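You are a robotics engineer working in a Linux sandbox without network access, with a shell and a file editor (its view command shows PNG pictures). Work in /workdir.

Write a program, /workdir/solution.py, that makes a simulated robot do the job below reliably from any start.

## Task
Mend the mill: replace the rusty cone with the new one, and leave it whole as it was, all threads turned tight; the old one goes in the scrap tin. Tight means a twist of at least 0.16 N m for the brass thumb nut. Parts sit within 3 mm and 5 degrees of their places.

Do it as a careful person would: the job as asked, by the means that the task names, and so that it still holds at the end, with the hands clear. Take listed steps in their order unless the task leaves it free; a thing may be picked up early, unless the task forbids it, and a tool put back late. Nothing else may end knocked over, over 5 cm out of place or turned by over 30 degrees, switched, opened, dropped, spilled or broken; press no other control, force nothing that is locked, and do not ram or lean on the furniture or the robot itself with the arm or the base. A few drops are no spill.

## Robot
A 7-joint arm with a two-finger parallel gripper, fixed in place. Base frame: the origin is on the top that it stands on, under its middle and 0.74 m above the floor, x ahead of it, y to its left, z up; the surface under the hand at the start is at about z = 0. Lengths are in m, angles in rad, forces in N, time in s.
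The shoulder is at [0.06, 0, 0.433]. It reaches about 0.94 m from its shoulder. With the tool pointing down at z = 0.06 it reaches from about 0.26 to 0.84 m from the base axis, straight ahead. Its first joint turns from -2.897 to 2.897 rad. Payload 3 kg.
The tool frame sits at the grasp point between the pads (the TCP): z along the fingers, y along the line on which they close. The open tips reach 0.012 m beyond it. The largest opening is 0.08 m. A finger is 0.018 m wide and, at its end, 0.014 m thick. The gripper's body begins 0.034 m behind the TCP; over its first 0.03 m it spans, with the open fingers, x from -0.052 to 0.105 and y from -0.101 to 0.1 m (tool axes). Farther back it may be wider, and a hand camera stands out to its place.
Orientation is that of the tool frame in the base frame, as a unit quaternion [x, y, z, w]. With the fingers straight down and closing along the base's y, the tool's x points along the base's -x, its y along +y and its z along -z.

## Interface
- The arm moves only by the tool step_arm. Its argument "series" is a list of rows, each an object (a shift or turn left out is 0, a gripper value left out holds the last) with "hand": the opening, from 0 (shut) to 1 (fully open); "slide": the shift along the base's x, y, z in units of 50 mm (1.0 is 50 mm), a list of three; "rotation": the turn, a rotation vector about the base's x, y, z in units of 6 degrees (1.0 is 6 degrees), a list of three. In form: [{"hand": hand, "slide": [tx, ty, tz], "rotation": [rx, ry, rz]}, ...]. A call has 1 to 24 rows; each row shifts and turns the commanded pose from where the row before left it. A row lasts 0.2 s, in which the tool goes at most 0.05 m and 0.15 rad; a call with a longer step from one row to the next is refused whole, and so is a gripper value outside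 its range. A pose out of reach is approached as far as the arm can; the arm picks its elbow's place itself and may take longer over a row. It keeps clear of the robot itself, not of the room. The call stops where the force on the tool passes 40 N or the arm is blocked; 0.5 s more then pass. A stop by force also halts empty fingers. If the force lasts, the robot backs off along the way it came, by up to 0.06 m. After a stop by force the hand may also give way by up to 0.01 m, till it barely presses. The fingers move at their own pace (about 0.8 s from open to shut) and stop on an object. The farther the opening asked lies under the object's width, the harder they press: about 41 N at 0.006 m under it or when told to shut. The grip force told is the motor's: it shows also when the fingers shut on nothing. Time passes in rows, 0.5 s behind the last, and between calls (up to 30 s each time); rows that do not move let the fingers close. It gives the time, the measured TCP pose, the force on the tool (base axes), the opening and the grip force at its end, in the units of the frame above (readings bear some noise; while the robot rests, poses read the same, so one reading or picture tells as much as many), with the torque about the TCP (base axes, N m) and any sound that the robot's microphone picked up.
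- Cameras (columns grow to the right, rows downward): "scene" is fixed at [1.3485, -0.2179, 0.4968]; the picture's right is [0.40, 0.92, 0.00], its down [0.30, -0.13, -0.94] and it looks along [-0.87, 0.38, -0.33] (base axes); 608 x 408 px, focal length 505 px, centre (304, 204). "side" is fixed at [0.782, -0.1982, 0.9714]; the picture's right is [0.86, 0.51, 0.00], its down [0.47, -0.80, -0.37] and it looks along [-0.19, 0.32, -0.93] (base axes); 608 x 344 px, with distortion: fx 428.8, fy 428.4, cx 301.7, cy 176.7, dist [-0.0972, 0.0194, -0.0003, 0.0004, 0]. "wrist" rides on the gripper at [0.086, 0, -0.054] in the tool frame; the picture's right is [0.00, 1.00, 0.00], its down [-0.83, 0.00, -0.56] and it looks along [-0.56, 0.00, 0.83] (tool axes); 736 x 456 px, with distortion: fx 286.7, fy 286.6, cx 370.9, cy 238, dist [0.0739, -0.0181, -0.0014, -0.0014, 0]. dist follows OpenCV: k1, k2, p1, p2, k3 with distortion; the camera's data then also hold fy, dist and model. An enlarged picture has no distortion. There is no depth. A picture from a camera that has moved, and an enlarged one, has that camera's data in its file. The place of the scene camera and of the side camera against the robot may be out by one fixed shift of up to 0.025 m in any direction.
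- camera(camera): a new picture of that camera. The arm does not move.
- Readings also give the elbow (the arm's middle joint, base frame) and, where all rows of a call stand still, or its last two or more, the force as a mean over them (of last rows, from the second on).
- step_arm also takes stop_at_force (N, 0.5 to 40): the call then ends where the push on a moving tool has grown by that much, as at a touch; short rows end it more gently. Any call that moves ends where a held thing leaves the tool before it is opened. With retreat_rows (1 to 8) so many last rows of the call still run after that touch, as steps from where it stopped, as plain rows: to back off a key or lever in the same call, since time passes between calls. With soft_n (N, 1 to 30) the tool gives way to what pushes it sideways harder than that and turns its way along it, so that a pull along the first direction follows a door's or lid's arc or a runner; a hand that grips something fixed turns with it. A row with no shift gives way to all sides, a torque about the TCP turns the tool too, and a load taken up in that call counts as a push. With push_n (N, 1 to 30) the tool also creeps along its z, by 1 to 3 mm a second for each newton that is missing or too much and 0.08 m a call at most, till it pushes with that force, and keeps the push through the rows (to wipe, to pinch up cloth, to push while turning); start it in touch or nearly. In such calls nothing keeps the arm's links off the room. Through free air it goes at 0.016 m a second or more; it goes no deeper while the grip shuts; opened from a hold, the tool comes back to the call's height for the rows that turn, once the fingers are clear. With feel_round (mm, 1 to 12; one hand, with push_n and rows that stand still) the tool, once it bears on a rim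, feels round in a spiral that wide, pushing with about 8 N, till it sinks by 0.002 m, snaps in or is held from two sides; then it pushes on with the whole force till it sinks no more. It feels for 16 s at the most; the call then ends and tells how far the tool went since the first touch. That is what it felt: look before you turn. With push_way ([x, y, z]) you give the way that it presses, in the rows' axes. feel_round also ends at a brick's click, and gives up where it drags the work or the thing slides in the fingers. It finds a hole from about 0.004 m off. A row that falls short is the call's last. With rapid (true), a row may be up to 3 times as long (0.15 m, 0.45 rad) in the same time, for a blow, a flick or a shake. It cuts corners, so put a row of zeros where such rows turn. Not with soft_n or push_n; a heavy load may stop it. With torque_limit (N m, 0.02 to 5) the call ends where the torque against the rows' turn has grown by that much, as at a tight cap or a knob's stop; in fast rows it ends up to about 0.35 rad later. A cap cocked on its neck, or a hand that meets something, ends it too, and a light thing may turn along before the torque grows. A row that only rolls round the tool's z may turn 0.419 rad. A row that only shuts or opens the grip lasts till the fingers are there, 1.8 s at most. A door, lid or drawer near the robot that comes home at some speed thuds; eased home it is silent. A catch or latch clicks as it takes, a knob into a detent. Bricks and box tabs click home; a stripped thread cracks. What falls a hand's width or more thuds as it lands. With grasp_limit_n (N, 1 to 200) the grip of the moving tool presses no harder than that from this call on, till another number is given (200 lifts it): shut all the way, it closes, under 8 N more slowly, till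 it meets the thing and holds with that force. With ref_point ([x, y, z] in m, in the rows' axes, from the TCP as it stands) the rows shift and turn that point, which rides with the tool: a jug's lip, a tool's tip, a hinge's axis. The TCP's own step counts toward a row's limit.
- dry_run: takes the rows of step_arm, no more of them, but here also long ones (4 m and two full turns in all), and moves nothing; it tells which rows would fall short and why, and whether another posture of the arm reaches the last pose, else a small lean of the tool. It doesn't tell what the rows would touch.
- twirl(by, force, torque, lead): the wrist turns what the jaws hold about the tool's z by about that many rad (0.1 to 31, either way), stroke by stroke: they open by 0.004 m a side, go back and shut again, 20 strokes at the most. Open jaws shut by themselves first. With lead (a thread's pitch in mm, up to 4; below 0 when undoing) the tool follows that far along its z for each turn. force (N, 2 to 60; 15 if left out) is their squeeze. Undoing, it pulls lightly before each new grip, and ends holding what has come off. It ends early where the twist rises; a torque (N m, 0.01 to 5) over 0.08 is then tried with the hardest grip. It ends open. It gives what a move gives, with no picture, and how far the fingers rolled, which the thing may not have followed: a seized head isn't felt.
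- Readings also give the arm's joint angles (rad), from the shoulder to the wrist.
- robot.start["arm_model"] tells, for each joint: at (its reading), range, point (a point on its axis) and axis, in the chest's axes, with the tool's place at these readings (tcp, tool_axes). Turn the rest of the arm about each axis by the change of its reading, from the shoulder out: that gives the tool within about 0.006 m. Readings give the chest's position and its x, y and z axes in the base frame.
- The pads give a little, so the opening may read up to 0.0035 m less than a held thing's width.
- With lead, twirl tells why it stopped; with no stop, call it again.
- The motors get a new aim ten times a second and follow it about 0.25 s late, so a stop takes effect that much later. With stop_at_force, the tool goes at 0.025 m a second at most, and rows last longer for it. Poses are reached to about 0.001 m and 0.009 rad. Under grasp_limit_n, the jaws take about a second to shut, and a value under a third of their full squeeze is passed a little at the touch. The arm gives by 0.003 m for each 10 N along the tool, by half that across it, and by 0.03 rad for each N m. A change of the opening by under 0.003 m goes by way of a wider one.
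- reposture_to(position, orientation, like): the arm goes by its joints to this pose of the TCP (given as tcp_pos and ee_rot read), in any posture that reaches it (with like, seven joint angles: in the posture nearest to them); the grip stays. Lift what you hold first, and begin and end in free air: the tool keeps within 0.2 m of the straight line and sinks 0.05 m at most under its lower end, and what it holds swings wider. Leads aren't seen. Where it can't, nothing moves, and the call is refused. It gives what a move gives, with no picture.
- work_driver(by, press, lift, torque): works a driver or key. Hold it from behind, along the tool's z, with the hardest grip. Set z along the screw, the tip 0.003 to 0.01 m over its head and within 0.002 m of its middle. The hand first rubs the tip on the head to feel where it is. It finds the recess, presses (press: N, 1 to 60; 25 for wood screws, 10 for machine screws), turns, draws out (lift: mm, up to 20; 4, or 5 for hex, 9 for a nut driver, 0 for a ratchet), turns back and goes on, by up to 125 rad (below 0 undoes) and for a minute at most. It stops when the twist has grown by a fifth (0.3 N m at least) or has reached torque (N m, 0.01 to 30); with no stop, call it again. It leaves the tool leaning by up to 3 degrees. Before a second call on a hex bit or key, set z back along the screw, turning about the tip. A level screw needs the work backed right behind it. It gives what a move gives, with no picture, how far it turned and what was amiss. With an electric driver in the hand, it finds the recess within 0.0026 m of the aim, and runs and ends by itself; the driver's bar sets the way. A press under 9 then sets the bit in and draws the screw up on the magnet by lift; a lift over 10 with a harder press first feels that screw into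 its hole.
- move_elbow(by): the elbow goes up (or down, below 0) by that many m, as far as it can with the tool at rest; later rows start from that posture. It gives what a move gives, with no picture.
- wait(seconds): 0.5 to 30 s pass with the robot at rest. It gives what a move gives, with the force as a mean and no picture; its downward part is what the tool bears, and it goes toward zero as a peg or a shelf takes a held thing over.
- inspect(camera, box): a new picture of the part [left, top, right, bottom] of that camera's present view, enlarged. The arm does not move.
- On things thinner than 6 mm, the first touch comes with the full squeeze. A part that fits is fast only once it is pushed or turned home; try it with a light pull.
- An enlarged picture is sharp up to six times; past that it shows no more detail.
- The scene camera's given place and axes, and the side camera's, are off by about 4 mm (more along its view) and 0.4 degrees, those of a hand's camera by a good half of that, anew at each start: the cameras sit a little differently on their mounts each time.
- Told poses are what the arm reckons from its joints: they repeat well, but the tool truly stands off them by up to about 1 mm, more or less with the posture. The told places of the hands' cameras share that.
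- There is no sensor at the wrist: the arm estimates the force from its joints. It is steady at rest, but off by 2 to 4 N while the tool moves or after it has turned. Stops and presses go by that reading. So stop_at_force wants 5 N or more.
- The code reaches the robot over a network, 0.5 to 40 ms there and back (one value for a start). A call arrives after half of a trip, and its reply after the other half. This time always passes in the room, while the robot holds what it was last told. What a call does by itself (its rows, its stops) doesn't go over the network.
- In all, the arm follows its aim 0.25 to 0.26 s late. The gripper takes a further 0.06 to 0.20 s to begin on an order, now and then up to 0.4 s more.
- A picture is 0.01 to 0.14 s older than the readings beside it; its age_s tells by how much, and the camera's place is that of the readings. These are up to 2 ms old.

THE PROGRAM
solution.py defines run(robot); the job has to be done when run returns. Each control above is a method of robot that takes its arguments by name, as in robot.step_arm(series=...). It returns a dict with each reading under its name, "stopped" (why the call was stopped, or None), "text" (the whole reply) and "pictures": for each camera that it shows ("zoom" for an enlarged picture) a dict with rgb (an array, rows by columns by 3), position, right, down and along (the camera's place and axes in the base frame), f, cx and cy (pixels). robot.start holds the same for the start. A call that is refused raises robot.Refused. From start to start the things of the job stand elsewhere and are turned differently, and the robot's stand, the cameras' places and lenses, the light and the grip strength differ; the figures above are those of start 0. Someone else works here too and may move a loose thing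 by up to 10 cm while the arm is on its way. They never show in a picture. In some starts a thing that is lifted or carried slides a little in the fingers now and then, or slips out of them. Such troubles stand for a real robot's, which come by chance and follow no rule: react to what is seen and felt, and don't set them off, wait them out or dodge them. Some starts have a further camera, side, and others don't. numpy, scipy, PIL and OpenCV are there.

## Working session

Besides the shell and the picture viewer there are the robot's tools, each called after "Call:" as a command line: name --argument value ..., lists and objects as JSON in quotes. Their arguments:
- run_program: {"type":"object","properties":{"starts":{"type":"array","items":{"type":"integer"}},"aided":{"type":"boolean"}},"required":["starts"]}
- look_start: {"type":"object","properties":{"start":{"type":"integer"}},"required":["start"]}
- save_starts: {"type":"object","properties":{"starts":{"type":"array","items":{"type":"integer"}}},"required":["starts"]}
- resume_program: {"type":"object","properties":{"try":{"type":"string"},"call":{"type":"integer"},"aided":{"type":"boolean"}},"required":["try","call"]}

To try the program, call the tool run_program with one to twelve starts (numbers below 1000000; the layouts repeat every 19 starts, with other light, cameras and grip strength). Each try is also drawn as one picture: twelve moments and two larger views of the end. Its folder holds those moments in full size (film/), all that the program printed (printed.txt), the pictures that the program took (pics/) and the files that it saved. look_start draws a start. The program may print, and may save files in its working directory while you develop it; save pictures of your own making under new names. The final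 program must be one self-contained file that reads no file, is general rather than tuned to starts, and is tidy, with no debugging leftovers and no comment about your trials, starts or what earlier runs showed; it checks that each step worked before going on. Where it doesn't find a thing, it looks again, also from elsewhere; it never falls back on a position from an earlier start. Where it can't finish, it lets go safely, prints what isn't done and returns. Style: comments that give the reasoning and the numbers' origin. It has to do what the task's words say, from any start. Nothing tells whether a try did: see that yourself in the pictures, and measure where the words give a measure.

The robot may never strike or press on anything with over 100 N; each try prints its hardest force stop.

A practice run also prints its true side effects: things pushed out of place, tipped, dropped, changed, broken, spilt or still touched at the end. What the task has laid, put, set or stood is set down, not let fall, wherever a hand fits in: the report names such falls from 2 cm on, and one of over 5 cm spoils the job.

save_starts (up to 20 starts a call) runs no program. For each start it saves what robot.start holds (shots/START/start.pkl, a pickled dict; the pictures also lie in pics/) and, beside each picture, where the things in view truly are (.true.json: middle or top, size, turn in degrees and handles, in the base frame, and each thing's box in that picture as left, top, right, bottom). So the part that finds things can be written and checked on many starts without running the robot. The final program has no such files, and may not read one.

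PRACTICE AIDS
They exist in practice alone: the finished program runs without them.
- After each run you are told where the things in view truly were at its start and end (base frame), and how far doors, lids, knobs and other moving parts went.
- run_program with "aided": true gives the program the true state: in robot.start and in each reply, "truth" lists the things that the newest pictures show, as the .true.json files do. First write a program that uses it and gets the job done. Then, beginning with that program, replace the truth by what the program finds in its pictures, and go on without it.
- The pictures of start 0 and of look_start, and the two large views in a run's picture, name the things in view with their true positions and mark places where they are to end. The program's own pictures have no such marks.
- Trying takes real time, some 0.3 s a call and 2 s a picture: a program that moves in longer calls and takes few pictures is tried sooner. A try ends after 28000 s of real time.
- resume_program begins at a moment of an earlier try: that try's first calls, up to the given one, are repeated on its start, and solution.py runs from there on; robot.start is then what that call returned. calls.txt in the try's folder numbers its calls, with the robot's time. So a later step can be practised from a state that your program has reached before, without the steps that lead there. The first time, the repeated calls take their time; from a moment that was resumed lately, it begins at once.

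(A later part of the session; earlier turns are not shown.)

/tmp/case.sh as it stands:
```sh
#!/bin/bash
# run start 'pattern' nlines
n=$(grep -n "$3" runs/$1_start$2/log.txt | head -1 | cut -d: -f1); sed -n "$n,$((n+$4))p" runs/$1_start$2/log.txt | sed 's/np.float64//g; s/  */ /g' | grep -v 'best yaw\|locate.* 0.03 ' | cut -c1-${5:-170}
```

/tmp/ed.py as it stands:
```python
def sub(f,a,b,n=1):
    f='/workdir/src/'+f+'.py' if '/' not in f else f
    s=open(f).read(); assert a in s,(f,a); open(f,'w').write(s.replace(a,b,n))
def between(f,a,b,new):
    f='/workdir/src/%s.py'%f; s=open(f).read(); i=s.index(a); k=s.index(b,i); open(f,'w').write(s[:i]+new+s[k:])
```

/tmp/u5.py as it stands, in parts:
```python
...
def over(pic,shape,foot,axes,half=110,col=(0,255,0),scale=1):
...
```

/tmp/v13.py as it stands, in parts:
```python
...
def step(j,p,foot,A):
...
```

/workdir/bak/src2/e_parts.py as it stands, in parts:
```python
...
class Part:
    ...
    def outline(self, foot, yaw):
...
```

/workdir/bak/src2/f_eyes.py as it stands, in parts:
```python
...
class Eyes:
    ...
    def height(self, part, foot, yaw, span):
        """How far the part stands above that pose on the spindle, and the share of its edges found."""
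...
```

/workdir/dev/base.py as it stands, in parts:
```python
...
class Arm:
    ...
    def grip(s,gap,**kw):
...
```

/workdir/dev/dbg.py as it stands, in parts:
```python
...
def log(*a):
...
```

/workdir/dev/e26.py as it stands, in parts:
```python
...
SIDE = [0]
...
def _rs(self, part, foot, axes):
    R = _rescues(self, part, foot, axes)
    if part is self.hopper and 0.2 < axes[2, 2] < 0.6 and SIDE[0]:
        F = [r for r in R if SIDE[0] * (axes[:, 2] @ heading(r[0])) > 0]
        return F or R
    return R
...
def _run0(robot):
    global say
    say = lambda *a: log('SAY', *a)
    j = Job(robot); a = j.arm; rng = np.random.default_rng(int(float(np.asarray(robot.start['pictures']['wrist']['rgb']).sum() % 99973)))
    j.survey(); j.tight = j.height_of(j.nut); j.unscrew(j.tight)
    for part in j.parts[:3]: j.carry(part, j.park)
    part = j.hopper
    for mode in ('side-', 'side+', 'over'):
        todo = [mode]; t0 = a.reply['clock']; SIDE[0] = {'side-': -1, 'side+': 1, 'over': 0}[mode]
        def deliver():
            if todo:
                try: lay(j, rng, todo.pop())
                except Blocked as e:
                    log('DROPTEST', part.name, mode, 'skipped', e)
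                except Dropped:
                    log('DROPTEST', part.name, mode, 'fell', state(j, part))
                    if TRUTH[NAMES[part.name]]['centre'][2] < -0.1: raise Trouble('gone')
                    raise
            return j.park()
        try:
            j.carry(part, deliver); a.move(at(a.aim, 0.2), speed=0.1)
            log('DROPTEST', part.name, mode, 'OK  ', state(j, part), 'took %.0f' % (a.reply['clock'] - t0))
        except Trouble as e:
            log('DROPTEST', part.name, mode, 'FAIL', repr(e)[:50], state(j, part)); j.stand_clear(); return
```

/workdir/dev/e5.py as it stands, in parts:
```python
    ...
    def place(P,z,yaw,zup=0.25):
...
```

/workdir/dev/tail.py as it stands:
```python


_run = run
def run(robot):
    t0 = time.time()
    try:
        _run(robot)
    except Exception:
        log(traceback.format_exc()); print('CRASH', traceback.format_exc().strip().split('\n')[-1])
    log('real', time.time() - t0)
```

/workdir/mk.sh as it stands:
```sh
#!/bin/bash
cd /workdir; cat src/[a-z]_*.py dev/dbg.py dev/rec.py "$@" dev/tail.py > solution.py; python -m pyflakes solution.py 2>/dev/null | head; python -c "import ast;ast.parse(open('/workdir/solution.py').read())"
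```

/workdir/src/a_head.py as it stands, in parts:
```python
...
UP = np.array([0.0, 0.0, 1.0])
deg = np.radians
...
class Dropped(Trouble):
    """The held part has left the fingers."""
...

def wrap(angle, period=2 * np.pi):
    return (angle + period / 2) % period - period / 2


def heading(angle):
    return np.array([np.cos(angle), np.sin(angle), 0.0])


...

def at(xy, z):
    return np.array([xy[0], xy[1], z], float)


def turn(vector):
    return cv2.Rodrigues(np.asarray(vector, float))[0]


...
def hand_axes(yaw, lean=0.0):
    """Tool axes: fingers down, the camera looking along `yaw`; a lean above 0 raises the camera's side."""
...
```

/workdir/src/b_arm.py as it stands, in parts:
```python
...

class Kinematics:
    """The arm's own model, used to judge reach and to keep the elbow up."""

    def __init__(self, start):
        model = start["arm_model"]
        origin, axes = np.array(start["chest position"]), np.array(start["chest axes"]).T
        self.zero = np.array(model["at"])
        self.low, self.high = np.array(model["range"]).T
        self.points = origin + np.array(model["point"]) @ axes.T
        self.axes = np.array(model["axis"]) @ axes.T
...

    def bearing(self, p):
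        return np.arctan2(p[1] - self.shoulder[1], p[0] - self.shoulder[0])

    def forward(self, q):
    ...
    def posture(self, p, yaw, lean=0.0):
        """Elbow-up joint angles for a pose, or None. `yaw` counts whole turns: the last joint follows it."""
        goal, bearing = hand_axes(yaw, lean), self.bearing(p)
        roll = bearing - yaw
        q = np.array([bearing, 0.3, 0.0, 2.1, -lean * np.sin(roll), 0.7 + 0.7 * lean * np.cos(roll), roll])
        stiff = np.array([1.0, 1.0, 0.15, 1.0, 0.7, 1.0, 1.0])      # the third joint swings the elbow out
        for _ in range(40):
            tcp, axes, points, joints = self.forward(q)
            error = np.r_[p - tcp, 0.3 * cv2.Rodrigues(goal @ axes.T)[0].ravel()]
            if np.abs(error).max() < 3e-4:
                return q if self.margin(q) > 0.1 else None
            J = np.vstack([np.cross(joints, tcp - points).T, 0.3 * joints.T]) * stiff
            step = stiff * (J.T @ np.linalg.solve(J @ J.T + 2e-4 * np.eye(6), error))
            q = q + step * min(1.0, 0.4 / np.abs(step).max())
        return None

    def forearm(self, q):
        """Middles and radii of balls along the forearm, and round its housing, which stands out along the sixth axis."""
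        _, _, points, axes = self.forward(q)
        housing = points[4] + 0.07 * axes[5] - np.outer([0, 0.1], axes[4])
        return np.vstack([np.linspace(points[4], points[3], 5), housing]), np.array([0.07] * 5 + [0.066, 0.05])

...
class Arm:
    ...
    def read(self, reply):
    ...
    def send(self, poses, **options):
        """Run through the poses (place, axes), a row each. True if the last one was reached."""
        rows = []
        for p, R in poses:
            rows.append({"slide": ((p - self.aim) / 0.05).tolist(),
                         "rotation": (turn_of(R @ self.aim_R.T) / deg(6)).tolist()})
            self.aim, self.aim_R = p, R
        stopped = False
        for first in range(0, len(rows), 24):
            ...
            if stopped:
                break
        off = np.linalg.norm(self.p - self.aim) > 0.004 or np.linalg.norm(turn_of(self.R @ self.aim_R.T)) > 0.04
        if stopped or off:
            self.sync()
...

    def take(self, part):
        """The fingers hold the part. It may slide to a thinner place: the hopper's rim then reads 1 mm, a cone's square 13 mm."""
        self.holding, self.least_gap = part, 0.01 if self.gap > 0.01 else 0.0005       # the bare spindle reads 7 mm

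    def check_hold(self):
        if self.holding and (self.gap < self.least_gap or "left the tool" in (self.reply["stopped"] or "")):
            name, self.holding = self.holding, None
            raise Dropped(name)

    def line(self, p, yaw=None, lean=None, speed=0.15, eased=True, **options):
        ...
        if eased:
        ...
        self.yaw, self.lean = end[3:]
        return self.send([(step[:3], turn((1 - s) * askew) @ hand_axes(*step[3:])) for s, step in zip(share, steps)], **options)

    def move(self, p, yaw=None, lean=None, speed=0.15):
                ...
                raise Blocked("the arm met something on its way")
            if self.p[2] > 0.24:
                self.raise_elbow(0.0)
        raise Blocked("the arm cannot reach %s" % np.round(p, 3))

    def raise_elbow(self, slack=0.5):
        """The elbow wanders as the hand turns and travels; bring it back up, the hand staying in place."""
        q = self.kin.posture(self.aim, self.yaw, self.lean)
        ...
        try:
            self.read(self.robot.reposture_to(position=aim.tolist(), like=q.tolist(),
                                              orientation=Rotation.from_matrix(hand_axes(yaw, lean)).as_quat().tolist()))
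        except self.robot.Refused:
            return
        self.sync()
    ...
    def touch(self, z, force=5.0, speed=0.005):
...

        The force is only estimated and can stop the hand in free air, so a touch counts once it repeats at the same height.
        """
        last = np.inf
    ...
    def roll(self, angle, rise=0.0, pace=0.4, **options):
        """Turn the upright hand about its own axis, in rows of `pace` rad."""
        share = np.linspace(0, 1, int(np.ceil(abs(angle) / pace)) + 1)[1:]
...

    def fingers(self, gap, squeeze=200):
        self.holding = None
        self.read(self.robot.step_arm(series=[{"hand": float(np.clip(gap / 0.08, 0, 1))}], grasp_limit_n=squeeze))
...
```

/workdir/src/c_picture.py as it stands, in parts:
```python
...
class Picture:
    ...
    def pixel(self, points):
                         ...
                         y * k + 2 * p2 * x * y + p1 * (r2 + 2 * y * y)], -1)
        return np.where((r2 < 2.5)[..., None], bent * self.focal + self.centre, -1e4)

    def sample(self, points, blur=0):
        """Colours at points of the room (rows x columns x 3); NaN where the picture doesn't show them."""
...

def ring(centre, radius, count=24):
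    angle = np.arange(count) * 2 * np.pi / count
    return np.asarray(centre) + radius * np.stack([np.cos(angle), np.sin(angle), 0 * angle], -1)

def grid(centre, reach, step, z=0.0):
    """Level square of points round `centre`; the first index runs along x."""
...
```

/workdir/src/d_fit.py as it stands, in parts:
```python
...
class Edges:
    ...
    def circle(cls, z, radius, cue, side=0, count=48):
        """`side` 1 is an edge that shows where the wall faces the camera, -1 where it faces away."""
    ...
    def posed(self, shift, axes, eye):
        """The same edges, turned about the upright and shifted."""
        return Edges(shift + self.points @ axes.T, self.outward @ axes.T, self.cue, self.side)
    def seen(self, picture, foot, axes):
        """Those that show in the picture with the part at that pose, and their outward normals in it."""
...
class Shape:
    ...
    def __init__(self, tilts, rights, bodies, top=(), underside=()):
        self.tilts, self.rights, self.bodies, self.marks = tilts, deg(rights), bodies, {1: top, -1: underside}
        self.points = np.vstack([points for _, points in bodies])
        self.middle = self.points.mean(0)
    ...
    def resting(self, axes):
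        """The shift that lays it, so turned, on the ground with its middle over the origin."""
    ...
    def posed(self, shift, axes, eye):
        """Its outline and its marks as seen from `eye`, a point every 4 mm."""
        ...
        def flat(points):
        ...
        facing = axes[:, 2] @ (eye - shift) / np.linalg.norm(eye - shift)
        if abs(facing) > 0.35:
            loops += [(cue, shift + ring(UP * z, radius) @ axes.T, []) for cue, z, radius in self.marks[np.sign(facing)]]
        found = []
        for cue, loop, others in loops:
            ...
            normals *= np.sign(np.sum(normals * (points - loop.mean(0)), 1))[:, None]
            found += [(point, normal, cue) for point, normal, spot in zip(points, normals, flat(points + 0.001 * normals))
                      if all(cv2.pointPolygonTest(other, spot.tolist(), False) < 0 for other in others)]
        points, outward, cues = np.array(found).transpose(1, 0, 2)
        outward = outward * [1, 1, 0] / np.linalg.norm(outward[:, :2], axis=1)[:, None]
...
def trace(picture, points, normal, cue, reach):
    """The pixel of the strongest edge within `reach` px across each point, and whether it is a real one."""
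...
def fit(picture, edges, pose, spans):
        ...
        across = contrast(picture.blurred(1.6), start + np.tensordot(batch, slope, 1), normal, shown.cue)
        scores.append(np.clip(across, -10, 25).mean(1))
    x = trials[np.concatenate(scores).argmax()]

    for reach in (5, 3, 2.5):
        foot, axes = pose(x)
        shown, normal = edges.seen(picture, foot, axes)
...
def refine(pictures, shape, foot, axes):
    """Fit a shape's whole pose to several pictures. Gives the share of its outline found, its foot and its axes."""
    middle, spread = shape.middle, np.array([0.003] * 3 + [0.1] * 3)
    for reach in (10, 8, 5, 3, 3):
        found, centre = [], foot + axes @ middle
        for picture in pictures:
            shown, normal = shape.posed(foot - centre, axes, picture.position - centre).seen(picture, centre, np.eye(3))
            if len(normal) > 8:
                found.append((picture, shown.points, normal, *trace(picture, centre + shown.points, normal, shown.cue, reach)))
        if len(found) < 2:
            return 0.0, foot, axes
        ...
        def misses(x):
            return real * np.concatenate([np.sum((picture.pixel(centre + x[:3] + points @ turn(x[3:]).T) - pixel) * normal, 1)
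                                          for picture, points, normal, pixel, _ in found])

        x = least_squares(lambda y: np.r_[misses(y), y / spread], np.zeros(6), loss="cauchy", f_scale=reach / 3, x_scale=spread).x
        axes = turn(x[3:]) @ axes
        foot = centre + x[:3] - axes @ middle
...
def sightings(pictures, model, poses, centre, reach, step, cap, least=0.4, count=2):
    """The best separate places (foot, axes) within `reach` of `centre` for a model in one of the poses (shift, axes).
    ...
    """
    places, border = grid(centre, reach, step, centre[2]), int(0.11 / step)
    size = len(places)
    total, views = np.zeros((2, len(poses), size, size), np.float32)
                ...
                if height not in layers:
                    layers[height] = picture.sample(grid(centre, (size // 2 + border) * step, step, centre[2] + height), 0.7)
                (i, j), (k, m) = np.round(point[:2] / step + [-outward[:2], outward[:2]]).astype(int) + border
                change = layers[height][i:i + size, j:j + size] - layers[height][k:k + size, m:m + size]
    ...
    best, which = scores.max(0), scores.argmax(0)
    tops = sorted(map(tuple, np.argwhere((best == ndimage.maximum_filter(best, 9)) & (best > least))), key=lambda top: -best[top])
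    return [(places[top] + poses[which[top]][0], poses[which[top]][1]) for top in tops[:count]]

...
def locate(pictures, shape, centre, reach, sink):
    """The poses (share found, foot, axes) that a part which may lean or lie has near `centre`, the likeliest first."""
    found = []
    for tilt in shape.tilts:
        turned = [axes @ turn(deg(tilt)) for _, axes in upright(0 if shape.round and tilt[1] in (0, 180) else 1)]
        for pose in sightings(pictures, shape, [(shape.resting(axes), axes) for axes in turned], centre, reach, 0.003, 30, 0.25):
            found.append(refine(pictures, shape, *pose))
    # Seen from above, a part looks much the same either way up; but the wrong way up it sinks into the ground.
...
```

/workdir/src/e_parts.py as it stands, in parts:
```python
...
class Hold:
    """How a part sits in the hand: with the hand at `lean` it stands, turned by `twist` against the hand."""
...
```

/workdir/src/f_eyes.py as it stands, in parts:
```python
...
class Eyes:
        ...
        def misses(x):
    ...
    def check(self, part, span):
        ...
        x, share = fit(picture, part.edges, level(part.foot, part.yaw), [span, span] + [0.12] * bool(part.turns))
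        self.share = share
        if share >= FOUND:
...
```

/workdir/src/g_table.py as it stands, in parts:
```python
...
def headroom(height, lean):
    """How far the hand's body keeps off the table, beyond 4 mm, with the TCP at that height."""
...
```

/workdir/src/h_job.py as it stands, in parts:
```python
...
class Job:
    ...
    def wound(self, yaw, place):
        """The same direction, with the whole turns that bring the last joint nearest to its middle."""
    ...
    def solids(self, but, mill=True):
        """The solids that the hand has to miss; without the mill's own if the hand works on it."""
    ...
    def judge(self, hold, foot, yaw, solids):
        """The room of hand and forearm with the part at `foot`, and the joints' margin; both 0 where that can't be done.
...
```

```bash
cd /workdir; python dev/sum.py 046 'DROPTEST|STOP|touched|width|shove  |rescue ' 130
```

```text
== 046_start19 ['real 431.2571370601654'] 
   DROPTEST hopper side- fell at [-0.119 -0.113 0.036] tilt 67 z [-0.013, 0.084]
   rescue hopper -> True t 349.7 real 229
   DROPTEST hopper side- OK at [-0.166 -0.06 0.024] tilt 0 z [0.0, 0.047] took 160
   DROPTEST hopper side+ fell at [ 0.235 -0.184 0.037] tilt 66 z [-0.013, 0.086]
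   rescue hopper -> True t 503.9 real 326
   DROPTEST hopper side+ OK at [-0.182 -0.045 0.024] tilt 0 z [0.0, 0.047] took 166
   DROPTEST hopper over fell at [-0.161 0.019 0.024] tilt 0 z [0.0, 0.047]
   DROPTEST hopper over OK at [-0.181 -0.045 0.024] tilt 0 z [0.0, 0.047] took 132
== 046_start23 ['real 551.5490045547485'] 
    STOP stopped in row 3: the held thing left the tool; the commanded pose is now the measured one | tcp [0.5506 0.1195 0.2448] t 17
    STOP stopped in row 24: the force on the tool passed its limit at 40 N (the readings are from after the stop); the commanded pose
   DROPTEST hopper side- fell at [-0.087 -0.131 0.037] tilt 66 z [-0.014, 0.087]
    STOP stopped in row 13: the held thing left the tool; the commanded pose is now the measured one | tcp [ 0.5011 -0.0418 0.2397] t
   DROPTEST hopper side- OK at [-0.183 -0.061 0.024] tilt 0 z [0.0, 0.047] took 192
   DROPTEST hopper side+ fell at [-0.085 -0.133 0.036] tilt 67 z [-0.03, 0.101]
   rescue hopper -> True t 604.5 real 404
   DROPTEST hopper side+ OK at [-0.166 -0.091 0.024] tilt 0 z [0.0, 0.047] took 174
   DROPTEST hopper over fell at [-0.136 -0.012 0.024] tilt 0 z [0.0, 0.047]
   DROPTEST hopper over OK at [-0.181 -0.056 0.024] tilt 0 z [0.0, 0.047] took 188
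== 046_start28 ['real 766.8645915985107'] 
   DROPTEST hopper side- fell at [-0.113 -0.131 0.037] tilt 66 z [-0.014, 0.087]
    STOP stopped in row 9: the held thing left the tool; the commanded pose is now the measured one | tcp [ 0.4841 -0.0066 0.1547] t 
   DROPTEST hopper side- OK at [-0.136 -0.12 0.024] tilt 0 z [0.0, 0.047] took 200
   DROPTEST hopper side+ fell at [-0.098 -0.125 0.037] tilt 66 z [-0.022, 0.095]
   width [ 0.4095 -0.0267 0.0454] yaw -91.9 F [2.7, 1.0, 4.5] gap 0.0017 q [-0.6 0.9 0. 2.2 1. 1.3 0. ] t 547.6 
   rescue hopper -> True t 548.5 real 365
   rescue hopper -> True t 661.3 real 434
   DROPTEST hopper side+ OK at [-0.165 -0.077 0.024] tilt 0 z [0.0, 0.047] took 267
   DROPTEST hopper over fell at [-0.139 -0.107 0.091] tilt 83 z [0.028, 0.154]
   width [0.5616 0.079 0.1407] yaw 13.2 F [0.7, -1.6, 1.3] gap 0.0 q [ 0.3 0.8 -0.1 1.7 0. 1.5 -0.1] t 901.9 
   rescue hopper -> True t 1016.9 real 679
   rescue hopper -> True t 1132.6 real 744
   DROPTEST hopper over OK at [-0.18 -0.061 0.024] tilt 0 z [0.0, 0.047] took 474
== 046_start31 ['real 483.01585030555725'] 
   DROPTEST hopper side- fell at [-0.083 -0.13 0.037] tilt 66 z [-0.012, 0.085]
   rescue hopper -> True t 354.3 real 230
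   DROPTEST hopper side- OK at [-0.091 -0.151 0.024] tilt 0 z [0.0, 0.047] took 163
   DROPTEST hopper side+ fell at [ 0.134 -0.057 0.037] tilt 66 z [-0.026, 0.099]
   rescue hopper -> True t 560.6 real 375
   DROPTEST hopper side+ OK at [-0.122 -0.134 0.024] tilt 0 z [0.0, 0.047] took 208
   DROPTEST hopper over fell at [-0.198 -0.112 0.024] tilt 0 z [0.0, 0.047]
   DROPTEST hopper over OK at [-0.136 -0.121 0.024] tilt 0 z [0.0, 0.047] took 138
== 046_start33 ['real 501.3347222805023'] 
   DROPTEST hopper side- fell at [ 0.035 -0.147 0.037] tilt 66 z [-0.013, 0.086]
   rescue hopper -> True t 351.0 real 244
   DROPTEST hopper side- OK at [-0.075 -0.165 0.024] tilt 0 z [0.0, 0.047] took 156
   DROPTEST hopper side+ fell at [ 0.014 -0.171 0.036] tilt 67 z [-0.013, 0.084]
   rescue hopper -> True t 565.6 real 390
   DROPTEST hopper side+ OK at [ 0.029 -0.18 0.024] tilt 0 z [0.0, 0.047] took 223
   DROPTEST hopper over fell at [-0.15 -0.16 0.024] tilt 0 z [0.0, 0.047]
   DROPTEST hopper over OK at [-0.067 -0.139 0.024] tilt 0 z [0.0, 0.047] took 140
== 046_start36 ['real 452.4868426322937'] 
   DROPTEST hopper side- fell at [ 0.002 -0.164 0.037] tilt 66 z [-0.012, 0.086]
   rescue hopper -> True t 353.5 real 237
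   DROPTEST hopper side- OK at [ 0. -0.195 0.024] tilt 0 z [0.0, 0.047] took 159
   DROPTEST hopper side+ fell at [-0.028 -0.166 0.036] tilt 67 z [-0.022, 0.093]
   rescue hopper -> True t 524.2 real 348
   DROPTEST hopper side+ OK at [-0.061 -0.194 0.024] tilt 0 z [0.0, 0.047] took 169
   DROPTEST hopper over fell at [-0.004 -0.169 0.082] tilt 66 z [0.017, 0.147]
   DROPTEST hopper over OK at [-0.06 -0.196 0.024] tilt 0 z [0.0, 0.047] took 132
```

```bash
cd /workdir && /tmp/case.sh 046 23 'left the tool' 34 250
```

```text
 STOP stopped in row 3: the held thing left the tool; the commanded pose is now the measured one | tcp [0.5506 0.1195 0.2448] t 171.3 gap 0.0 in park g set_down travel move line send
 # brass thumb nut HELD [-0.0002 -0.0003 0.0548] yaw 177 tilt 0 t 171.3
SAY the nut slipped out of the fingers
DROP [0.5506 0.1195 0.2448] yaw 179.5 F [1.2, -1.7, 0.0] gap 0.0 q [-0.5 0.2 0.7 2.4 -0.3 0.6 -2.7] t 171.3 stopped in row 3: the held thing left the tool; the commande
 # brass thumb nut free [0.55 0.12 0.19] yaw -3 tilt 0 t 172.4
SAY looking for the nut
 pose nut [0.5507 0.1195 0.182 ] tilt 0
 TRUE brass thumb nut [0.55, 0.12, 0.19] -3.0 0 [0.182, 0.198]
 # brass thumb nut HELD [-0.0008 0.0002 0.0067] yaw 177 tilt 0 t 198.4
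pull [0.5508 0.1202 0.1997] yaw 179.5 F [-1.3, -0.1, 0.0] gap 0.0285 q [-0.1 0.3 0.3 2.4 -0.2 0.5 -2.8] t 198.4 
pick nut -> True t 198.4 real 128
parking_place -> (array([ 0.5507, -0.0305, 0. ]), (2.086379242017224)) t 198.4 real 129
 # brass thumb nut free [ 0.55 -0.03 0.008] yaw -63 tilt 0 t 214.8
set_down -> True t 214.8 real 143
pick crank -> True t 230.8 real 149
parking_place -> (array([ 0.6107, -0.0455, 0. ]), (-0.5410520681182421)) t 230.8 real 149
 # mill crank HELD [-0.035 0.0005 -0.0047] yaw 1 tilt 3 t 233.0
 # mill crank SLID [-0.0356 0.0011 -0.0026] by [-0.0006 0.0006 0.0022] yaw 3 tilt 7 t 235.0 tcp [ 0.6099 -0.0456 0.2445] gap 0.0291
 STOP stopped in row 24: the force on the tool passed its limit at 40 N (the readings are from after the stop); the commanded pose is now the measured one | tcp [ 0.6103 -0.0465 0.0125] t 244.2 gap 0.0291 in carry park g set_down touch line send
 # mill crank SLID [-0.0334 0.0019 -0.0065] by [ 0.0022 0.0008 -0.0039] yaw 3 tilt 0 t 244.2 tcp [ 0.6103 -0.0465 0.0125] gap 0.0291
 # mill crank free [ 0.641 -0.062 0.019] yaw -28 tilt 0 t 246.4
set_down -> True t 246.4 real 159
pick lid -> True t 258.9 real 164
parking_place -> (array([0.4007, 0.1795, 0. ]), (-0.017453292519943986)) t 258.9 real 165
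 # hopper lid HELD [0.0004 0.0003 0.0108] yaw 1 tilt 0 t 261.5
```

```bash
cd /workdir && grep -E " 47[0-9]\.[0-9] s" runs/045_start70/calls.txt; ./mk.sh dev/e24.py
```

```text
248 472.7 s step_arm
249 473.7 s step_arm
250 476.2 s step_arm
251 477.4 s step_arm
252 479.1 s step_arm
253 479.1 s inspect
```

Call:
resume_program --try "runs/045_start70" --call 249 --aided true

```text
start 70: the program ran to its end; ended at 714 s after 107 calls; force stops 0; side effects: none; picture: runs/047_start70/film.png
truly, at the start (base frame, m): new cone middle [0.347, 0.303, 0.045], turned 107.0 degrees; brass hopper middle [0.198, 0.368, 0.117], turned 45.0 degrees; hopper lid middle [0.198, 0.368, 0.146], turned 45.0 degrees; mill crank middle [0.223, 0.393, 0.176], turned 45.0 degrees; brass thumb nut middle [0.198, 0.368, 0.182], turned 45.0 degrees; scrap top [0.334, 0.502, 0.004], turned 45.0 degrees; poppy mill leaflet middle [0.11, 0.568, 0.133], turned 38.0 degrees
truly, at the end (base frame, m): new cone middle [0.198, 0.368, 0.128], turned 155.0 degrees; brass hopper middle [0.143, 0.024, 0.024], turned -155.0 degrees; hopper lid middle [0.483, 0.548, 0.012], turned -15.0 degrees; mill crank middle [0.507, 0.438, 0.019], turned 45.0 degrees; brass thumb nut middle [0.437, 0.353, 0.008], turned 25.0 degrees; rusty cone middle [0.323, 0.478, 0.049], turned -63.0 degrees; scrap top [0.334, 0.502, 0.004], turned 45.0 degrees; scrap tin middle [0.334, 0.502, 0.015], turned 45.0 degrees
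looking for the hopper
```

```bash
cd /workdir && sed 's/np.float64//g; s/  */ /g' runs/047_start70/log.txt | grep -v 'best yaw' | cut -c1-210 | head -70
```

```text
RESUMED /workdir/runs/045_start70 473.7 0.010223606797749979
DROPTEST hopper resumed at [-0.018 -0.325 0.04 ] tilt 163 z [0.001, 0.08]
 # brass hopper MOVED [0.143 0.024 0.024] by [-0.054 -0.053 -0.037] yaw -155 tilt 180 t 476.4 tcp [0.3864 0.2308 0.2443] gap 0.0164
 locate HOPPER_SHAPE 0.15 [(0.19), (0.19), (0.15)] in 8.4 s
 locate HOPPER_SHAPE 0.03 [(0.19), (0.18), (0.17)] in 6.1 s
 close look hopper [0.1982 0.3678 0.093 ] [(0.19), (0.18), (0.17)]
 pose hopper [0.1982 0.3678 0.093 ] tilt 0
 TRUE brass hopper [0.143, 0.024, 0.024] -155.0 180 [0.0, 0.047]
 TRUE hopper lid [0.483, 0.548, 0.012] -15.0 0 [0.0, 0.023]
width [0.2284 0.338 0.1406] yaw 43.0 F [0.6, -0.3, -0.9] gap 0.0 q [1. 0.5 0. 2.2 0.2 1.2 0.1] t 542.7 
pick hopper -> False t 543.7 real 282
 locate HOPPER_SHAPE 0.15 [(0.4), (0.38), (0.37)] in 9.0 s
 locate HOPPER_SHAPE 0.15 [(0.28), (0.21), (0.2)] in 8.9 s
 locate HOPPER_SHAPE 0.15 [(0.35), (0.21), (0.21)] in 8.8 s
 locate HOPPER_SHAPE 0.15 [(0.31), (0.3), (0.3)] in 8.8 s
 locate HOPPER_SHAPE 0.15 [(0.2), (0.18), (0.17)] in 8.9 s
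 locate HOPPER_SHAPE 0.15 [(0.22), (0.21), (0.2)] in 8.9 s
 locate HOPPER_SHAPE 0.15 [(0.19), (0.19), (0.18)] in 9.3 s
DROPTEST hopper FAIL Trouble('the hopper was not found in a pose in whi at [-0.055 -0.344 0.024] tilt 180 z [0.0, 0.047]
real 185.6051857471466
```

```bash
cd /workdir && python - <<'E'
s=open('dev/e26.py').read()
s=s.replace("""    if part is self.hopper and 0.2 < axes[2, 2] < 0.6 and SIDE[0]:
""","""    if part is self.hopper and 0.2 < axes[2, 2] < 0.6 and SIDE[0] == 2:
        SIDE[0] = 0; yaw = self.wound(np.arctan2(axes[1, 2], axes[0, 2]), foot); local = turn(-UP * yaw) @ axes
        point = turn([0, np.arccos(axes[2, 2]), 0]) @ part.grip.point; hull = part.shape.points @ local.T - point; P = []
        for lean, last in product(deg([0, 10]), deg([70, 62])):
            first = Hold(part, lean, part.grip._replace(point=point)); swing = turn([0, last - lean, 0]); z = -(hull @ swing[2]).min()
            then = Hold(part, last, part.grip._replace(point=at(swing @ point, z))); then.hangs = 0.08
            if self.judge(first, foot, yaw, self.solids(part))[1] and headroom(z, last) > 0: P.append((yaw, first, then))
        log('FLIP', len(P), z)
        return P or R
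    if part is self.hopper and 0.2 < axes[2, 2] < 0.6 and SIDE[0]:
""")
s=s.replace("for mode in ('side-', 'side+', 'over'):","for mode in ('flip', 'flip'):").replace("'over': 0}","'flip': 2}")
open('dev/e27.py','w').write(s)
E
./mk.sh dev/e27.py
```

```text
(no output)
```

Call:
run_program --starts '[20,31,34,37]' --aided true

```text
start 20: the program ran to its end; ended at 612 s after 331 calls; force stops 0; side effects: none; picture: runs/048_start20/film.png
truly, at the start (base frame, m): new cone middle [0.686, 0.104, 0.045], turned 143.0 degrees; brass hopper middle [0.5, 0.12, 0.117], turned 0.0 degrees; hopper lid middle [0.5, 0.12, 0.146], turned 0.0 degrees; mill crank middle [0.535, 0.12, 0.176], turned 0.0 degrees; brass thumb nut middle [0.5, 0.12, 0.182], turned 0.0 degrees; scrap top [0.748, 0.241, 0.004], turned 4.0 degrees; poppy mill leaflet middle [0.383, 0.38, 0.133], turned 8.0 degrees
truly, at the end (base frame, m): new cone middle [0.686, 0.104, 0.045], turned 143.0 degrees; brass hopper middle [0.35, -0.001, 0.024], turned 170.0 degrees; hopper lid middle [0.755, 0.0, 0.012], turned 0.0 degrees; mill crank middle [0.64, -0.045, 0.019], turned 0.0 degrees; brass thumb nut middle [0.5, -0.029, 0.008], turned -58.0 degrees; rusty cone middle [0.5, 0.12, 0.128], turned 0.0 degrees; scrap top [0.748, 0.241, 0.004], turned 4.0 degrees; poppy mill leaflet middle [0.383, 0.38, 0.133], turned 8.0 degrees

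start 31: the program ran to its end; ended at 531 s after 297 calls; force stops 0; side effects: none; picture: runs/048_start31/film.png
truly, at the start (base frame, m): new cone middle [0.498, 0.441, 0.045], turned -77.0 degrees; brass hopper middle [0.445, 0.262, 0.117], turned 45.0 degrees; hopper lid middle [0.445, 0.262, 0.146], turned 45.0 degrees; mill crank middle [0.47, 0.287, 0.176], turned 45.0 degrees; brass thumb nut middle [0.445, 0.262, 0.182], turned 45.0 degrees; scrap top [0.651, 0.377, 0.004], turned 155.0 degrees; poppy mill leaflet middle [0.288, 0.483, 0.133], turned 52.0 degrees
truly, at the end (base frame, m): new cone middle [0.498, 0.441, 0.045], turned -77.0 degrees; brass hopper middle [0.355, 0.111, 0.024], turned 21.0 degrees; hopper lid middle [0.46, 0.036, 0.012], turned 45.0 degrees; mill crank middle [0.666, 0.226, 0.019], turned 45.0 degrees; brass thumb nut middle [0.519, 0.112, 0.008], turned 22.0 degrees; rusty cone middle [0.445, 0.261, 0.128], turned 45.0 degrees; scrap top [0.651, 0.377, 0.004], turned 155.0 degrees; poppy mill leaflet middle [0.288, 0.483, 0.133], turned 52.0 degrees

start 34: the program ran to its end; ended at 556 s after 308 calls; force stops 0; side effects: none; picture: runs/048_start34/film.png
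truly, at the start (base frame, m): new cone middle [0.512, 0.266, 0.045], turned 125.0 degrees; brass hopper middle [0.375, 0.332, 0.117], turned 45.0 degrees; hopper lid middle [0.375, 0.332, 0.146], turned 45.0 degrees; mill crank middle [0.399, 0.357, 0.176], turned 45.0 degrees; brass thumb nut middle [0.375, 0.332, 0.182], turned 45.0 degrees; scrap top [0.547, 0.458, 0.004], turned -23.0 degrees
truly, at the end (base frame, m): new cone middle [0.512, 0.266, 0.045], turned 125.0 degrees; brass hopper middle [0.284, 0.183, 0.024], turned 29.0 degrees; hopper lid middle [0.661, 0.362, 0.012], turned 45.0 degrees; mill crank middle [0.534, 0.207, 0.019], turned 45.0 degrees; brass thumb nut middle [0.449, 0.168, 0.008], turned -117.0 degrees; rusty cone middle [0.374, 0.332, 0.128], turned 45.0 degrees; scrap top [0.547, 0.458, 0.004], turned -23.0 degrees; poppy mill leaflet middle [0.1, 0.448, 0.133], turned 29.0 degrees; scrap tin middle [0.547, 0.458, 0.015], turned -23.0 degrees

start 37: the program ran to its end; ended at 585 s after 325 calls; force stops 0; side effects: none; picture: runs/048_start37/film.png
truly, at the start (base frame, m): new cone middle [0.318, 0.576, 0.045], turned -136.0 degrees; brass hopper middle [0.269, 0.438, 0.117], turned 45.0 degrees; hopper lid middle [0.269, 0.438, 0.146], turned 45.0 degrees; mill crank middle [0.293, 0.463, 0.176], turned 45.0 degrees; brass thumb nut middle [0.269, 0.438, 0.182], turned 45.0 degrees; scrap top [0.48, 0.582, 0.004], turned 36.0 degrees
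truly, at the end (base frame, m): new cone middle [0.318, 0.576, 0.045], turned -136.0 degrees; brass hopper middle [0.164, 0.303, 0.024], turned 143.0 degrees; hopper lid middle [0.374, 0.304, 0.012], turned 45.0 degrees; mill crank middle [0.504, 0.448, 0.019], turned 44.0 degrees; brass thumb nut middle [0.434, 0.379, 0.008], turned 21.0 degrees; rusty cone middle [0.268, 0.438, 0.128], turned 45.0 degrees; scrap top [0.48, 0.582, 0.004], turned 36.0 degrees; poppy mill leaflet middle [0.148, 0.626, 0.133], turned 52.0 degrees
```

```bash
cd /workdir; python dev/sum.py 048 'DROPTEST|STOP|touched|width|shove  |FLIP|pose hopper|askew' 120
```

```text
== 048_start20 ['real 407.4384722709656'] 
   DROPTEST hopper flip fell at [-0.093 -0.129 0.036] tilt 67 z [-0.013, 0.084]
    pose hopper [0.4022 0.0111 0.025 ] tilt 66
   FLIP 1 0.037056701156719815
    askew hopper yaw, lean, last [-78.1543 10. 62. ] [ 0.3697 -0.0407 0.0428] [ 0.0411 -0.0425 0.0371]
    pose hopper [ 0.3012 0.1047 -0.0004] tilt 1
   DROPTEST hopper flip OK at [-0.165 -0.031 0.024] tilt 0 z [0.0, 0.047] took 222
   DROPTEST hopper flip fell at [-0.107 -0.132 0.037] tilt 66 z [-0.027, 0.1]
    pose hopper [0.3867 0.0071 0.0256] tilt 65
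   FLIP 0 0.037369958175062334
    askew hopper yaw, lean, last [107.3919 -20. 45. ] [ 0.4398 -0.0205 0.0474] [ 0.0018 -0.0425 0.0475]
   DROPTEST hopper flip OK at [-0.15 -0.121 0.024] tilt 0 z [0.0, 0.047] took 167
== 048_start31 ['real 352.33704471588135'] 
   DROPTEST hopper flip fell at [-0.081 -0.129 0.037] tilt 66 z [-0.016, 0.089]
    pose hopper [0.3545 0.1515 0.0262] tilt 66
   FLIP 0 0.03712984034908774
    askew hopper yaw, lean, last [118.1097 -20. 45. ] [0.412 0.134 0.0474] [ 0.0012 -0.0425 0.0479]
   DROPTEST hopper flip OK at [-0.091 -0.151 0.024] tilt 0 z [0.0, 0.047] took 163
   DROPTEST hopper flip fell at [ 0.138 -0.061 0.036] tilt 66 z [-0.02, 0.093]
    pose hopper [0.5953 0.2193 0.025 ] tilt 66
   FLIP 0 0.03711670677240712
    askew hopper yaw, lean, last [ 58.6136 -20. 45. ] [0.6094 0.1608 0.0461] [ 0.0012 -0.0425 0.0479]
   DROPTEST hopper flip OK at [-0.091 -0.151 0.024] tilt 0 z [0.0, 0.047] took 145
== 048_start34 ['real 379.1145131587982'] 
   DROPTEST hopper flip fell at [0.025 0.187 0.036] tilt 67 z [-0.013, 0.084]
    pose hopper [0.3794 0.5261 0.026 ] tilt 67
   FLIP 0 0.03672137758297788
    askew hopper yaw, lean, last [163.4942 -22.5 45. ] [0.4326 0.5547 0.0464] [ 0.0024 -0.0425 0.0478]
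   DROPTEST hopper flip OK at [-0.09 -0.167 0.024] tilt 0 z [0.0, 0.047] took 165
   DROPTEST hopper flip fell at [0.029 0.195 0.037] tilt 66 z [-0.013, 0.087]
    pose hopper [0.3858 0.5389 0.0264] tilt 66
   FLIP 0 0.03701678338620676
    askew hopper yaw, lean, last [148.1169 -20. 45. ] [0.4445 0.5525 0.0473] [ 0.001 -0.0425 0.048 ]
   DROPTEST hopper flip OK at [-0.091 -0.15 0.024] tilt 0 z [0.0, 0.047] took 155
== 048_start37 ['real 402.2108051776886'] 
   DROPTEST hopper flip fell at [-0.032 -0.167 0.036] tilt 67 z [-0.013, 0.084]
    pose hopper [0.2205 0.284 0.0262] tilt 66
   FLIP 0 0.036850315605450455
    askew hopper yaw, lean, last [-34.8721 70. 5. ] [0.2325 0.2238 0.0436] [ 0.0029 -0.0425 0.0481]
    STOP stopped in row 17: the held thing left the tool; the commanded pose is now the measured one | tcp [0.2325 0.2242 0
    pose hopper [0.2711 0.3008 0.001 ] tilt 0
   DROPTEST hopper flip OK at [-0.09 -0.152 0.024] tilt 0 z [0.0, 0.047] took 200
    STOP stopped in row 11: the held thing left the tool; the commanded pose is now the measured one | tcp [0.1997 0.25 0.2
   DROPTEST hopper flip fell at [-0.076 -0.171 0.024] tilt 0 z [0.0, 0.047]
    pose hopper [0.194 0.2694 0.0007] tilt 1
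    pose hopper [0.1926 0.2673 0.0005] tilt 1
   DROPTEST hopper flip OK at [-0.105 -0.136 0.024] tilt 0 z [0.0, 0.047] took 154
```

```bash
cd /workdir && cp -r src bak/src7 && cat > final.sh <<'E'
#!/bin/bash
cd /workdir; cat src/[a-z]_*.py | grep -vE '^\s*(st|log|tr)\(|# dev$' > solution.py
python -m pyflakes solution.py; python -c "import ast;ast.parse(open('/workdir/solution.py').read())"; wc -l solution.py; awk 'length>120{n++} END{print n+0, "long lines"}' solution.py
E
chmod +x final.sh; sed -i 's/^        self.share = share$/        self.share = share  # dev/' src/f_eyes.py; ./final.sh; for f in src/*.py; do echo $f $(grep -vE '^\s*(st|log|tr)\(' $f | awk 'length>120{n++} END{print n+0}'); done; python -m pyflakes --version; python -m pycodestyle --version; sed -n 262,272p src/h_job.py
```

```text
1689 solution.py
42 long lines
src/a_head.py 0
src/b_arm.py 5
src/c_picture.py 0
src/d_fit.py 8
src/e_parts.py 7
src/f_eyes.py 1
src/g_table.py 4
src/h_job.py 17
        """Look at a thing from above; True if it is where it is taken to be."""
        self.stand_over(part.foot)
        return self.eyes.check(part, 0.015)

    # ----- Picking up and setting down -----

    def roomiest(self, hold, foot, options, solids):
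        """Of these (yaw, cost) for the hand with the part at `foot`, the best for room and for the joints; or None."""
        ranked = []
        for yaw, cost in options:
            yaw = self.wound(yaw, foot)
python3.13: No module named pyflakes
python3.13: No module named pyflakes
python3.13: No module named pycodestyle
```

```bash
cd /workdir && python /tmp/v9.py > /tmp/plan_before.txt; python - <<'E'
import sys; sys.path.insert(0,'/tmp')
from ed import *
# ---------------- a_head
s=open('/workdir/src/a_head.py').read()
s='''"""Mend the poppy mill: swap its rusty cone for the new one and screw the mill tight again.

On the mill's spindle sit, from below, the cone, the hopper, the lid, the crank and the thumb nut. The program
  1. finds the mill, the scrap tin and the new cone with the wrist camera, and maps the bare table round them,
  2. unscrews the nut, and stands the nut, the crank, the lid and the hopper on the table,
  3. stands the rusty cone in the tin,
  4. puts on the new cone, the hopper, the lid and the crank, turned as it was, and feels that they are seated,
  5. runs the nut down and tightens it.
A loose part is looked at just before it is taken. One that has been moved or has slipped out of the fingers is
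searched for, and is stood up again if it has fallen over.

Lengths are in m, angles in rad and forces in N, in the base frame; the table top is z = 0. A part's `foot` is the
point where its axis meets its underside. The hand's `yaw` is the way its camera looks, and its `lean` is its tilt
about the line on which the fingers close.
"""

'''+s
s=s.replace('''def wrap(angle, period=2 * np.pi):
''','''def wrap(angle, period=2 * np.pi):
    """The same angle, within half a period of 0."""
''').replace('''def heading(angle):
''','''def heading(angle):
    """The level unit vector in that direction."""
''').replace('''def at(xy, z):
''','''def at(xy, z):
    """The point over or under `xy` at the height z."""
''').replace('''def turn(vector):
''','''def turn(vector):
    """The matrix of a rotation vector; `turn_of` is its inverse."""
''')
open('/workdir/src/a_head.py','w').write(s)

# ---------------- b_arm
sub('b_arm','''class Kinematics:
''','''HARDEST = 200       # the grasp limit that leaves the fingers their full squeeze of some 41 N


class Kinematics:
''')
sub('b_arm','''    def bearing(self, p):
''','''    def bearing(self, p):
        """The direction of a point from the first joint's axis."""
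''')
sub('b_arm','''        q = np.array([bearing, 0.3, 0.0, 2.1,''','''        # Damped Newton steps, from the posture in which the arm points down at a place 0.5 m ahead.
        q = np.array([bearing, 0.3, 0.0, 2.1,''')
sub('b_arm','''        """Middles and radii of balls along the forearm, and round its housing, which stands out along the sixth axis."""''',
'''        """Middles and radii of balls along the forearm and round its housing, which stands out along the sixth axis."""''')
sub('b_arm','''        """Middles and radii of balls along the forearm and round its housing, which stands out along the sixth axis."""''',
'''        """Middles and radii of balls along the forearm and round the housing that stands out along the sixth axis."""''')
sub('b_arm','''        rows = []
        for p, R in poses:
''','''        rows = []
        for p, R in poses:      # a row's units are 50 mm and 6 degrees, and a call takes 24 rows
''')
sub('b_arm','''        off = np.linalg.norm(self.p - self.aim) > 0.004''','''        # Poses are reached to about 1 mm and 0.009 rad; four times that is a miss.
        off = np.linalg.norm(self.p - self.aim) > 0.004''')
sub('b_arm','''        """The fingers hold the part. It may slide to a thinner place: the hopper's rim then reads 1 mm, a cone's square 13 mm."""
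        self.holding, self.least_gap = part, 0.01 if self.gap > 0.01 else 0.0005       # the bare spindle reads 7 mm
''','''        """The fingers hold the part now, and have lost it once they close to less than `least_gap`.

        A part may slide to a thinner place and still be held: a cone's square reads 13 mm, the edge of the hopper's
        rim 1 mm. The bare spindle, which the fingers can shut on when a part has slid out, reads 7 mm.
        """
        self.holding, self.least_gap = part, 0.01 if self.gap > 0.01 else 0.0005
''')
sub('b_arm','''            name, self.holding = self.holding, None
            raise Dropped(name)
''','''            part, self.holding = self.holding, None
            raise Dropped("the %s slipped out of the fingers" % part.name)
''')
sub('b_arm','''        return self.send([(step[:3], turn((1 - s) * askew) @ hand_axes(*step[3:])) for s, step in zip(share, steps)], **options)
''','''        poses = [(step[:3], turn((1 - done) * askew) @ hand_axes(*step[3:])) for done, step in zip(share, steps)]
        return self.send(poses, **options)
''')
sub('b_arm','''            if self.p[2] > 0.24:
                self.raise_elbow(0.0)''','''            if self.p[2] > 0.24:        # a new posture may sink the tool by 0.05 m, and the mill is 0.19 m tall
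                self.raise_elbow(0.0)''')
sub('b_arm','''        """The elbow wanders as the hand turns and travels; bring it back up, the hand staying in place."""''',
'''        """The elbow wanders as the hand travels. Bring it back up once a joint is `slack` off its proper angle."""''')
sub('b_arm','''        try:
            self.read(self.robot.reposture_to(position=aim.tolist(), like=q.tolist(),
                                              orientation=Rotation.from_matrix(hand_axes(yaw, lean)).as_quat().tolist()))
''','''        orientation = Rotation.from_matrix(hand_axes(yaw, lean)).as_quat()
        try:
            self.read(self.robot.reposture_to(position=aim.tolist(), orientation=orientation.tolist(), like=q.tolist()))
''')
sub('b_arm','''        The force is only estimated and can stop the hand in free air, so a touch counts once it repeats at the same height.
''','''        The force is estimated with an error of 2 to 4 N, which can stop the hand in free air.
        So a touch counts only once it repeats at the same height.
''')
sub('b_arm','''        """Turn the upright hand about its own axis, in rows of `pace` rad."""''','''        """Turn the upright hand about its own axis, in rows of `pace` rad (0.419 are allowed)."""''')
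sub('b_arm','''    def fingers(self, gap, squeeze=200):
''','''    def fingers(self, gap, squeeze=HARDEST):
        """Open or shut the fingers towards that gap; gives the gap at which they stopped."""
''')

# ---------------- c_picture
sub('c_picture','''        return np.where((r2 < 2.5)[..., None], bent''','''        # The picture's corners lie at r2 = 2.3; farther out the lens model folds back.
        return np.where((r2 < 2.5)[..., None], bent''')
sub('c_picture','''def ring(centre, radius, count=24):
''','''def ring(centre, radius, count=24):
    """Points of a level circle."""
''')

# ---------------- d_fit
sub('d_fit','''        """The same edges, turned about the upright and shifted."""''','''        """The same edges, turned about the upright and shifted. Unlike a Shape's, they are alike for every `eye`."""''')
sub('d_fit','''        self.tilts, self.rights, self.bodies, self.marks = tilts, deg(rights), bodies, {1: top, -1: underside}
''','''        self.tilts, self.rights, self.bodies = tilts, deg(rights), bodies
        self.marks = {1: top, -1: underside}
''')
sub('d_fit','''        if abs(facing) > 0.35:
            loops += [(cue, shift + ring(UP * z, radius) @ axes.T, []) for cue, z, radius in self.marks[np.sign(facing)]]
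''','''        for cue, z, radius in self.marks[np.sign(facing)] if abs(facing) > 0.35 else ():    # not seen edge on
            loops.append((cue, shift + ring(UP * z, radius) @ axes.T, []))
''')
sub('d_fit','''            found += [(point, normal, cue) for point, normal, spot in zip(points, normals, flat(points + 0.001 * normals))
                      if all(cv2.pointPolygonTest(other, spot.tolist(), False) < 0 for other in others)]
''','''            # A body's outline is the part's only where no other of its bodies lies just outside.
            for point, normal, spot in zip(points, normals, flat(points + 0.001 * normals)):
                if all(cv2.pointPolygonTest(other, spot.tolist(), False) < 0 for other in others):
                    found.append((point, normal, cue))
''')
sub('d_fit','''        scores.append(np.clip(across, -10, 25).mean(1))
''','''        scores.append(np.clip(across, -10, 25).mean(1))     # capped, so that many fair edges beat a few glints
''')
sub('d_fit','''    for reach in (5, 3, 2.5):
''','''    for reach in (5, 3, 2.5):       # px: each round looks for the edges nearer to the last fit
''')
sub('d_fit','''    """Fit a shape's whole pose to several pictures. Gives the share of its outline found, its foot and its axes."""
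    middle, spread = shape.middle, np.array([0.003] * 3 + [0.1] * 3)
''','''    """Fit a shape's whole pose to several pictures. Gives the share of its outline found, its foot and its axes."""
    middle, spread = shape.middle, np.array([0.003] * 3 + [0.1] * 3)        # the coarse search is about that far out
''')
sub('d_fit','''            shown, normal = shape.posed(foot - centre, axes, picture.position - centre).seen(picture, centre, np.eye(3))
            if len(normal) > 8:
                found.append((picture, shown.points, normal, *trace(picture, centre + shown.points, normal, shown.cue, reach)))
''','''            outline = shape.posed(foot - centre, axes, picture.position - centre)
            shown, normal = outline.seen(picture, centre, np.eye(3))
            if len(normal) > 8:
                pixel, real = trace(picture, centre + shown.points, normal, shown.cue, reach)
                found.append((picture, shown.points, normal, pixel, real))
''')
sub('d_fit','''            return real * np.concatenate([np.sum((picture.pixel(centre + x[:3] + points @ turn(x[3:]).T) - pixel) * normal, 1)
                                          for picture, points, normal, pixel, _ in found])

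        x = least_squares(lambda y: np.r_[misses(y), y / spread], np.zeros(6), loss="cauchy", f_scale=reach / 3, x_scale=spread).x
''','''            place, turned = centre + x[:3], turn(x[3:])
            return real * np.concatenate([np.sum((picture.pixel(place + points @ turned.T) - pixel) * normal, 1)
                                          for picture, points, normal, pixel, _ in found])

        x = least_squares(lambda y: np.r_[misses(y), y / spread], np.zeros(6),
                          loss="cauchy", f_scale=reach / 3, x_scale=spread).x
''')
sub('d_fit','''    places, border = grid(centre, reach, step, centre[2]), int(0.11 / step)
''','''    places, border = grid(centre, reach, step, centre[2]), int(0.11 / step)     # no model reaches farther out
''')
sub('d_fit','''                    layers[height] = picture.sample(grid(centre, (size // 2 + border) * step, step, centre[2] + height), 0.7)
''','''                    layer = grid(centre, (size // 2 + border) * step, step, centre[2] + height)
                    layers[height] = picture.sample(layer, 0.7)
''')
sub('d_fit','''    tops = sorted(map(tuple, np.argwhere((best == ndimage.maximum_filter(best, 9)) & (best > least))), key=lambda top: -best[top])
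''','''    peaks = np.argwhere((best == ndimage.maximum_filter(best, 9)) & (best > least))
    tops = sorted(map(tuple, peaks), key=lambda top: -best[top])
''')
sub('d_fit','''    """The poses (share found, foot, axes) that a part which may lean or lie has near `centre`, the likeliest first."""
''','''    """The poses (share found, foot, axes) that a part which may lean or lie has near `centre`, the likeliest first.

    None of them reaches more than `sink` below the centre's height.
    """
''')
sub('d_fit','''        for pose in sightings(pictures, shape, [(shape.resting(axes), axes) for axes in turned], centre, reach, 0.003, 30, 0.25):
''','''        poses = [(shape.resting(axes), axes) for axes in turned]
        for pose in sightings(pictures, shape, poses, centre, reach, step=0.003, cap=30, least=0.25):
''')
E
cat src/[a-z]_*.py | grep -vE '^\s*(st|log|tr)\(' | awk 'length>120{print NR": "substr($0,1,70)}' | head -8; python -c "
import numpy as np
print((371/286.7)**2+(238/286.6)**2)"
```

```text
678:                    [drum(ANY, (0, 0.0177), (0.003, 0.0177), (0.027, 0.
700:         return np.vstack([ring(at(self, 0) + turn(UP * self.yaw) @ cor
726:         self.depth = grip and self.height - grip.point[2] + TIPS    # 
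739:         if self.shape is HOPPER_SHAPE and abs(tilt) > deg(55):      # 
745:         return [Solid(*(self.foot + turn(UP * self.yaw) @ at(solid, 0)
774:     body = [(0, 0, 0.002, 0.012, (0.075, 0.075)), (0, 0, 0.002, BOX_TO
776:             Part("crank", crank, CRANK_HUB + CRANK_ARM, CRANK_SHAPE, G
890:                 across = contrast(picture.blurred(1.6), picture.pixel(
2.3641348858631357
```

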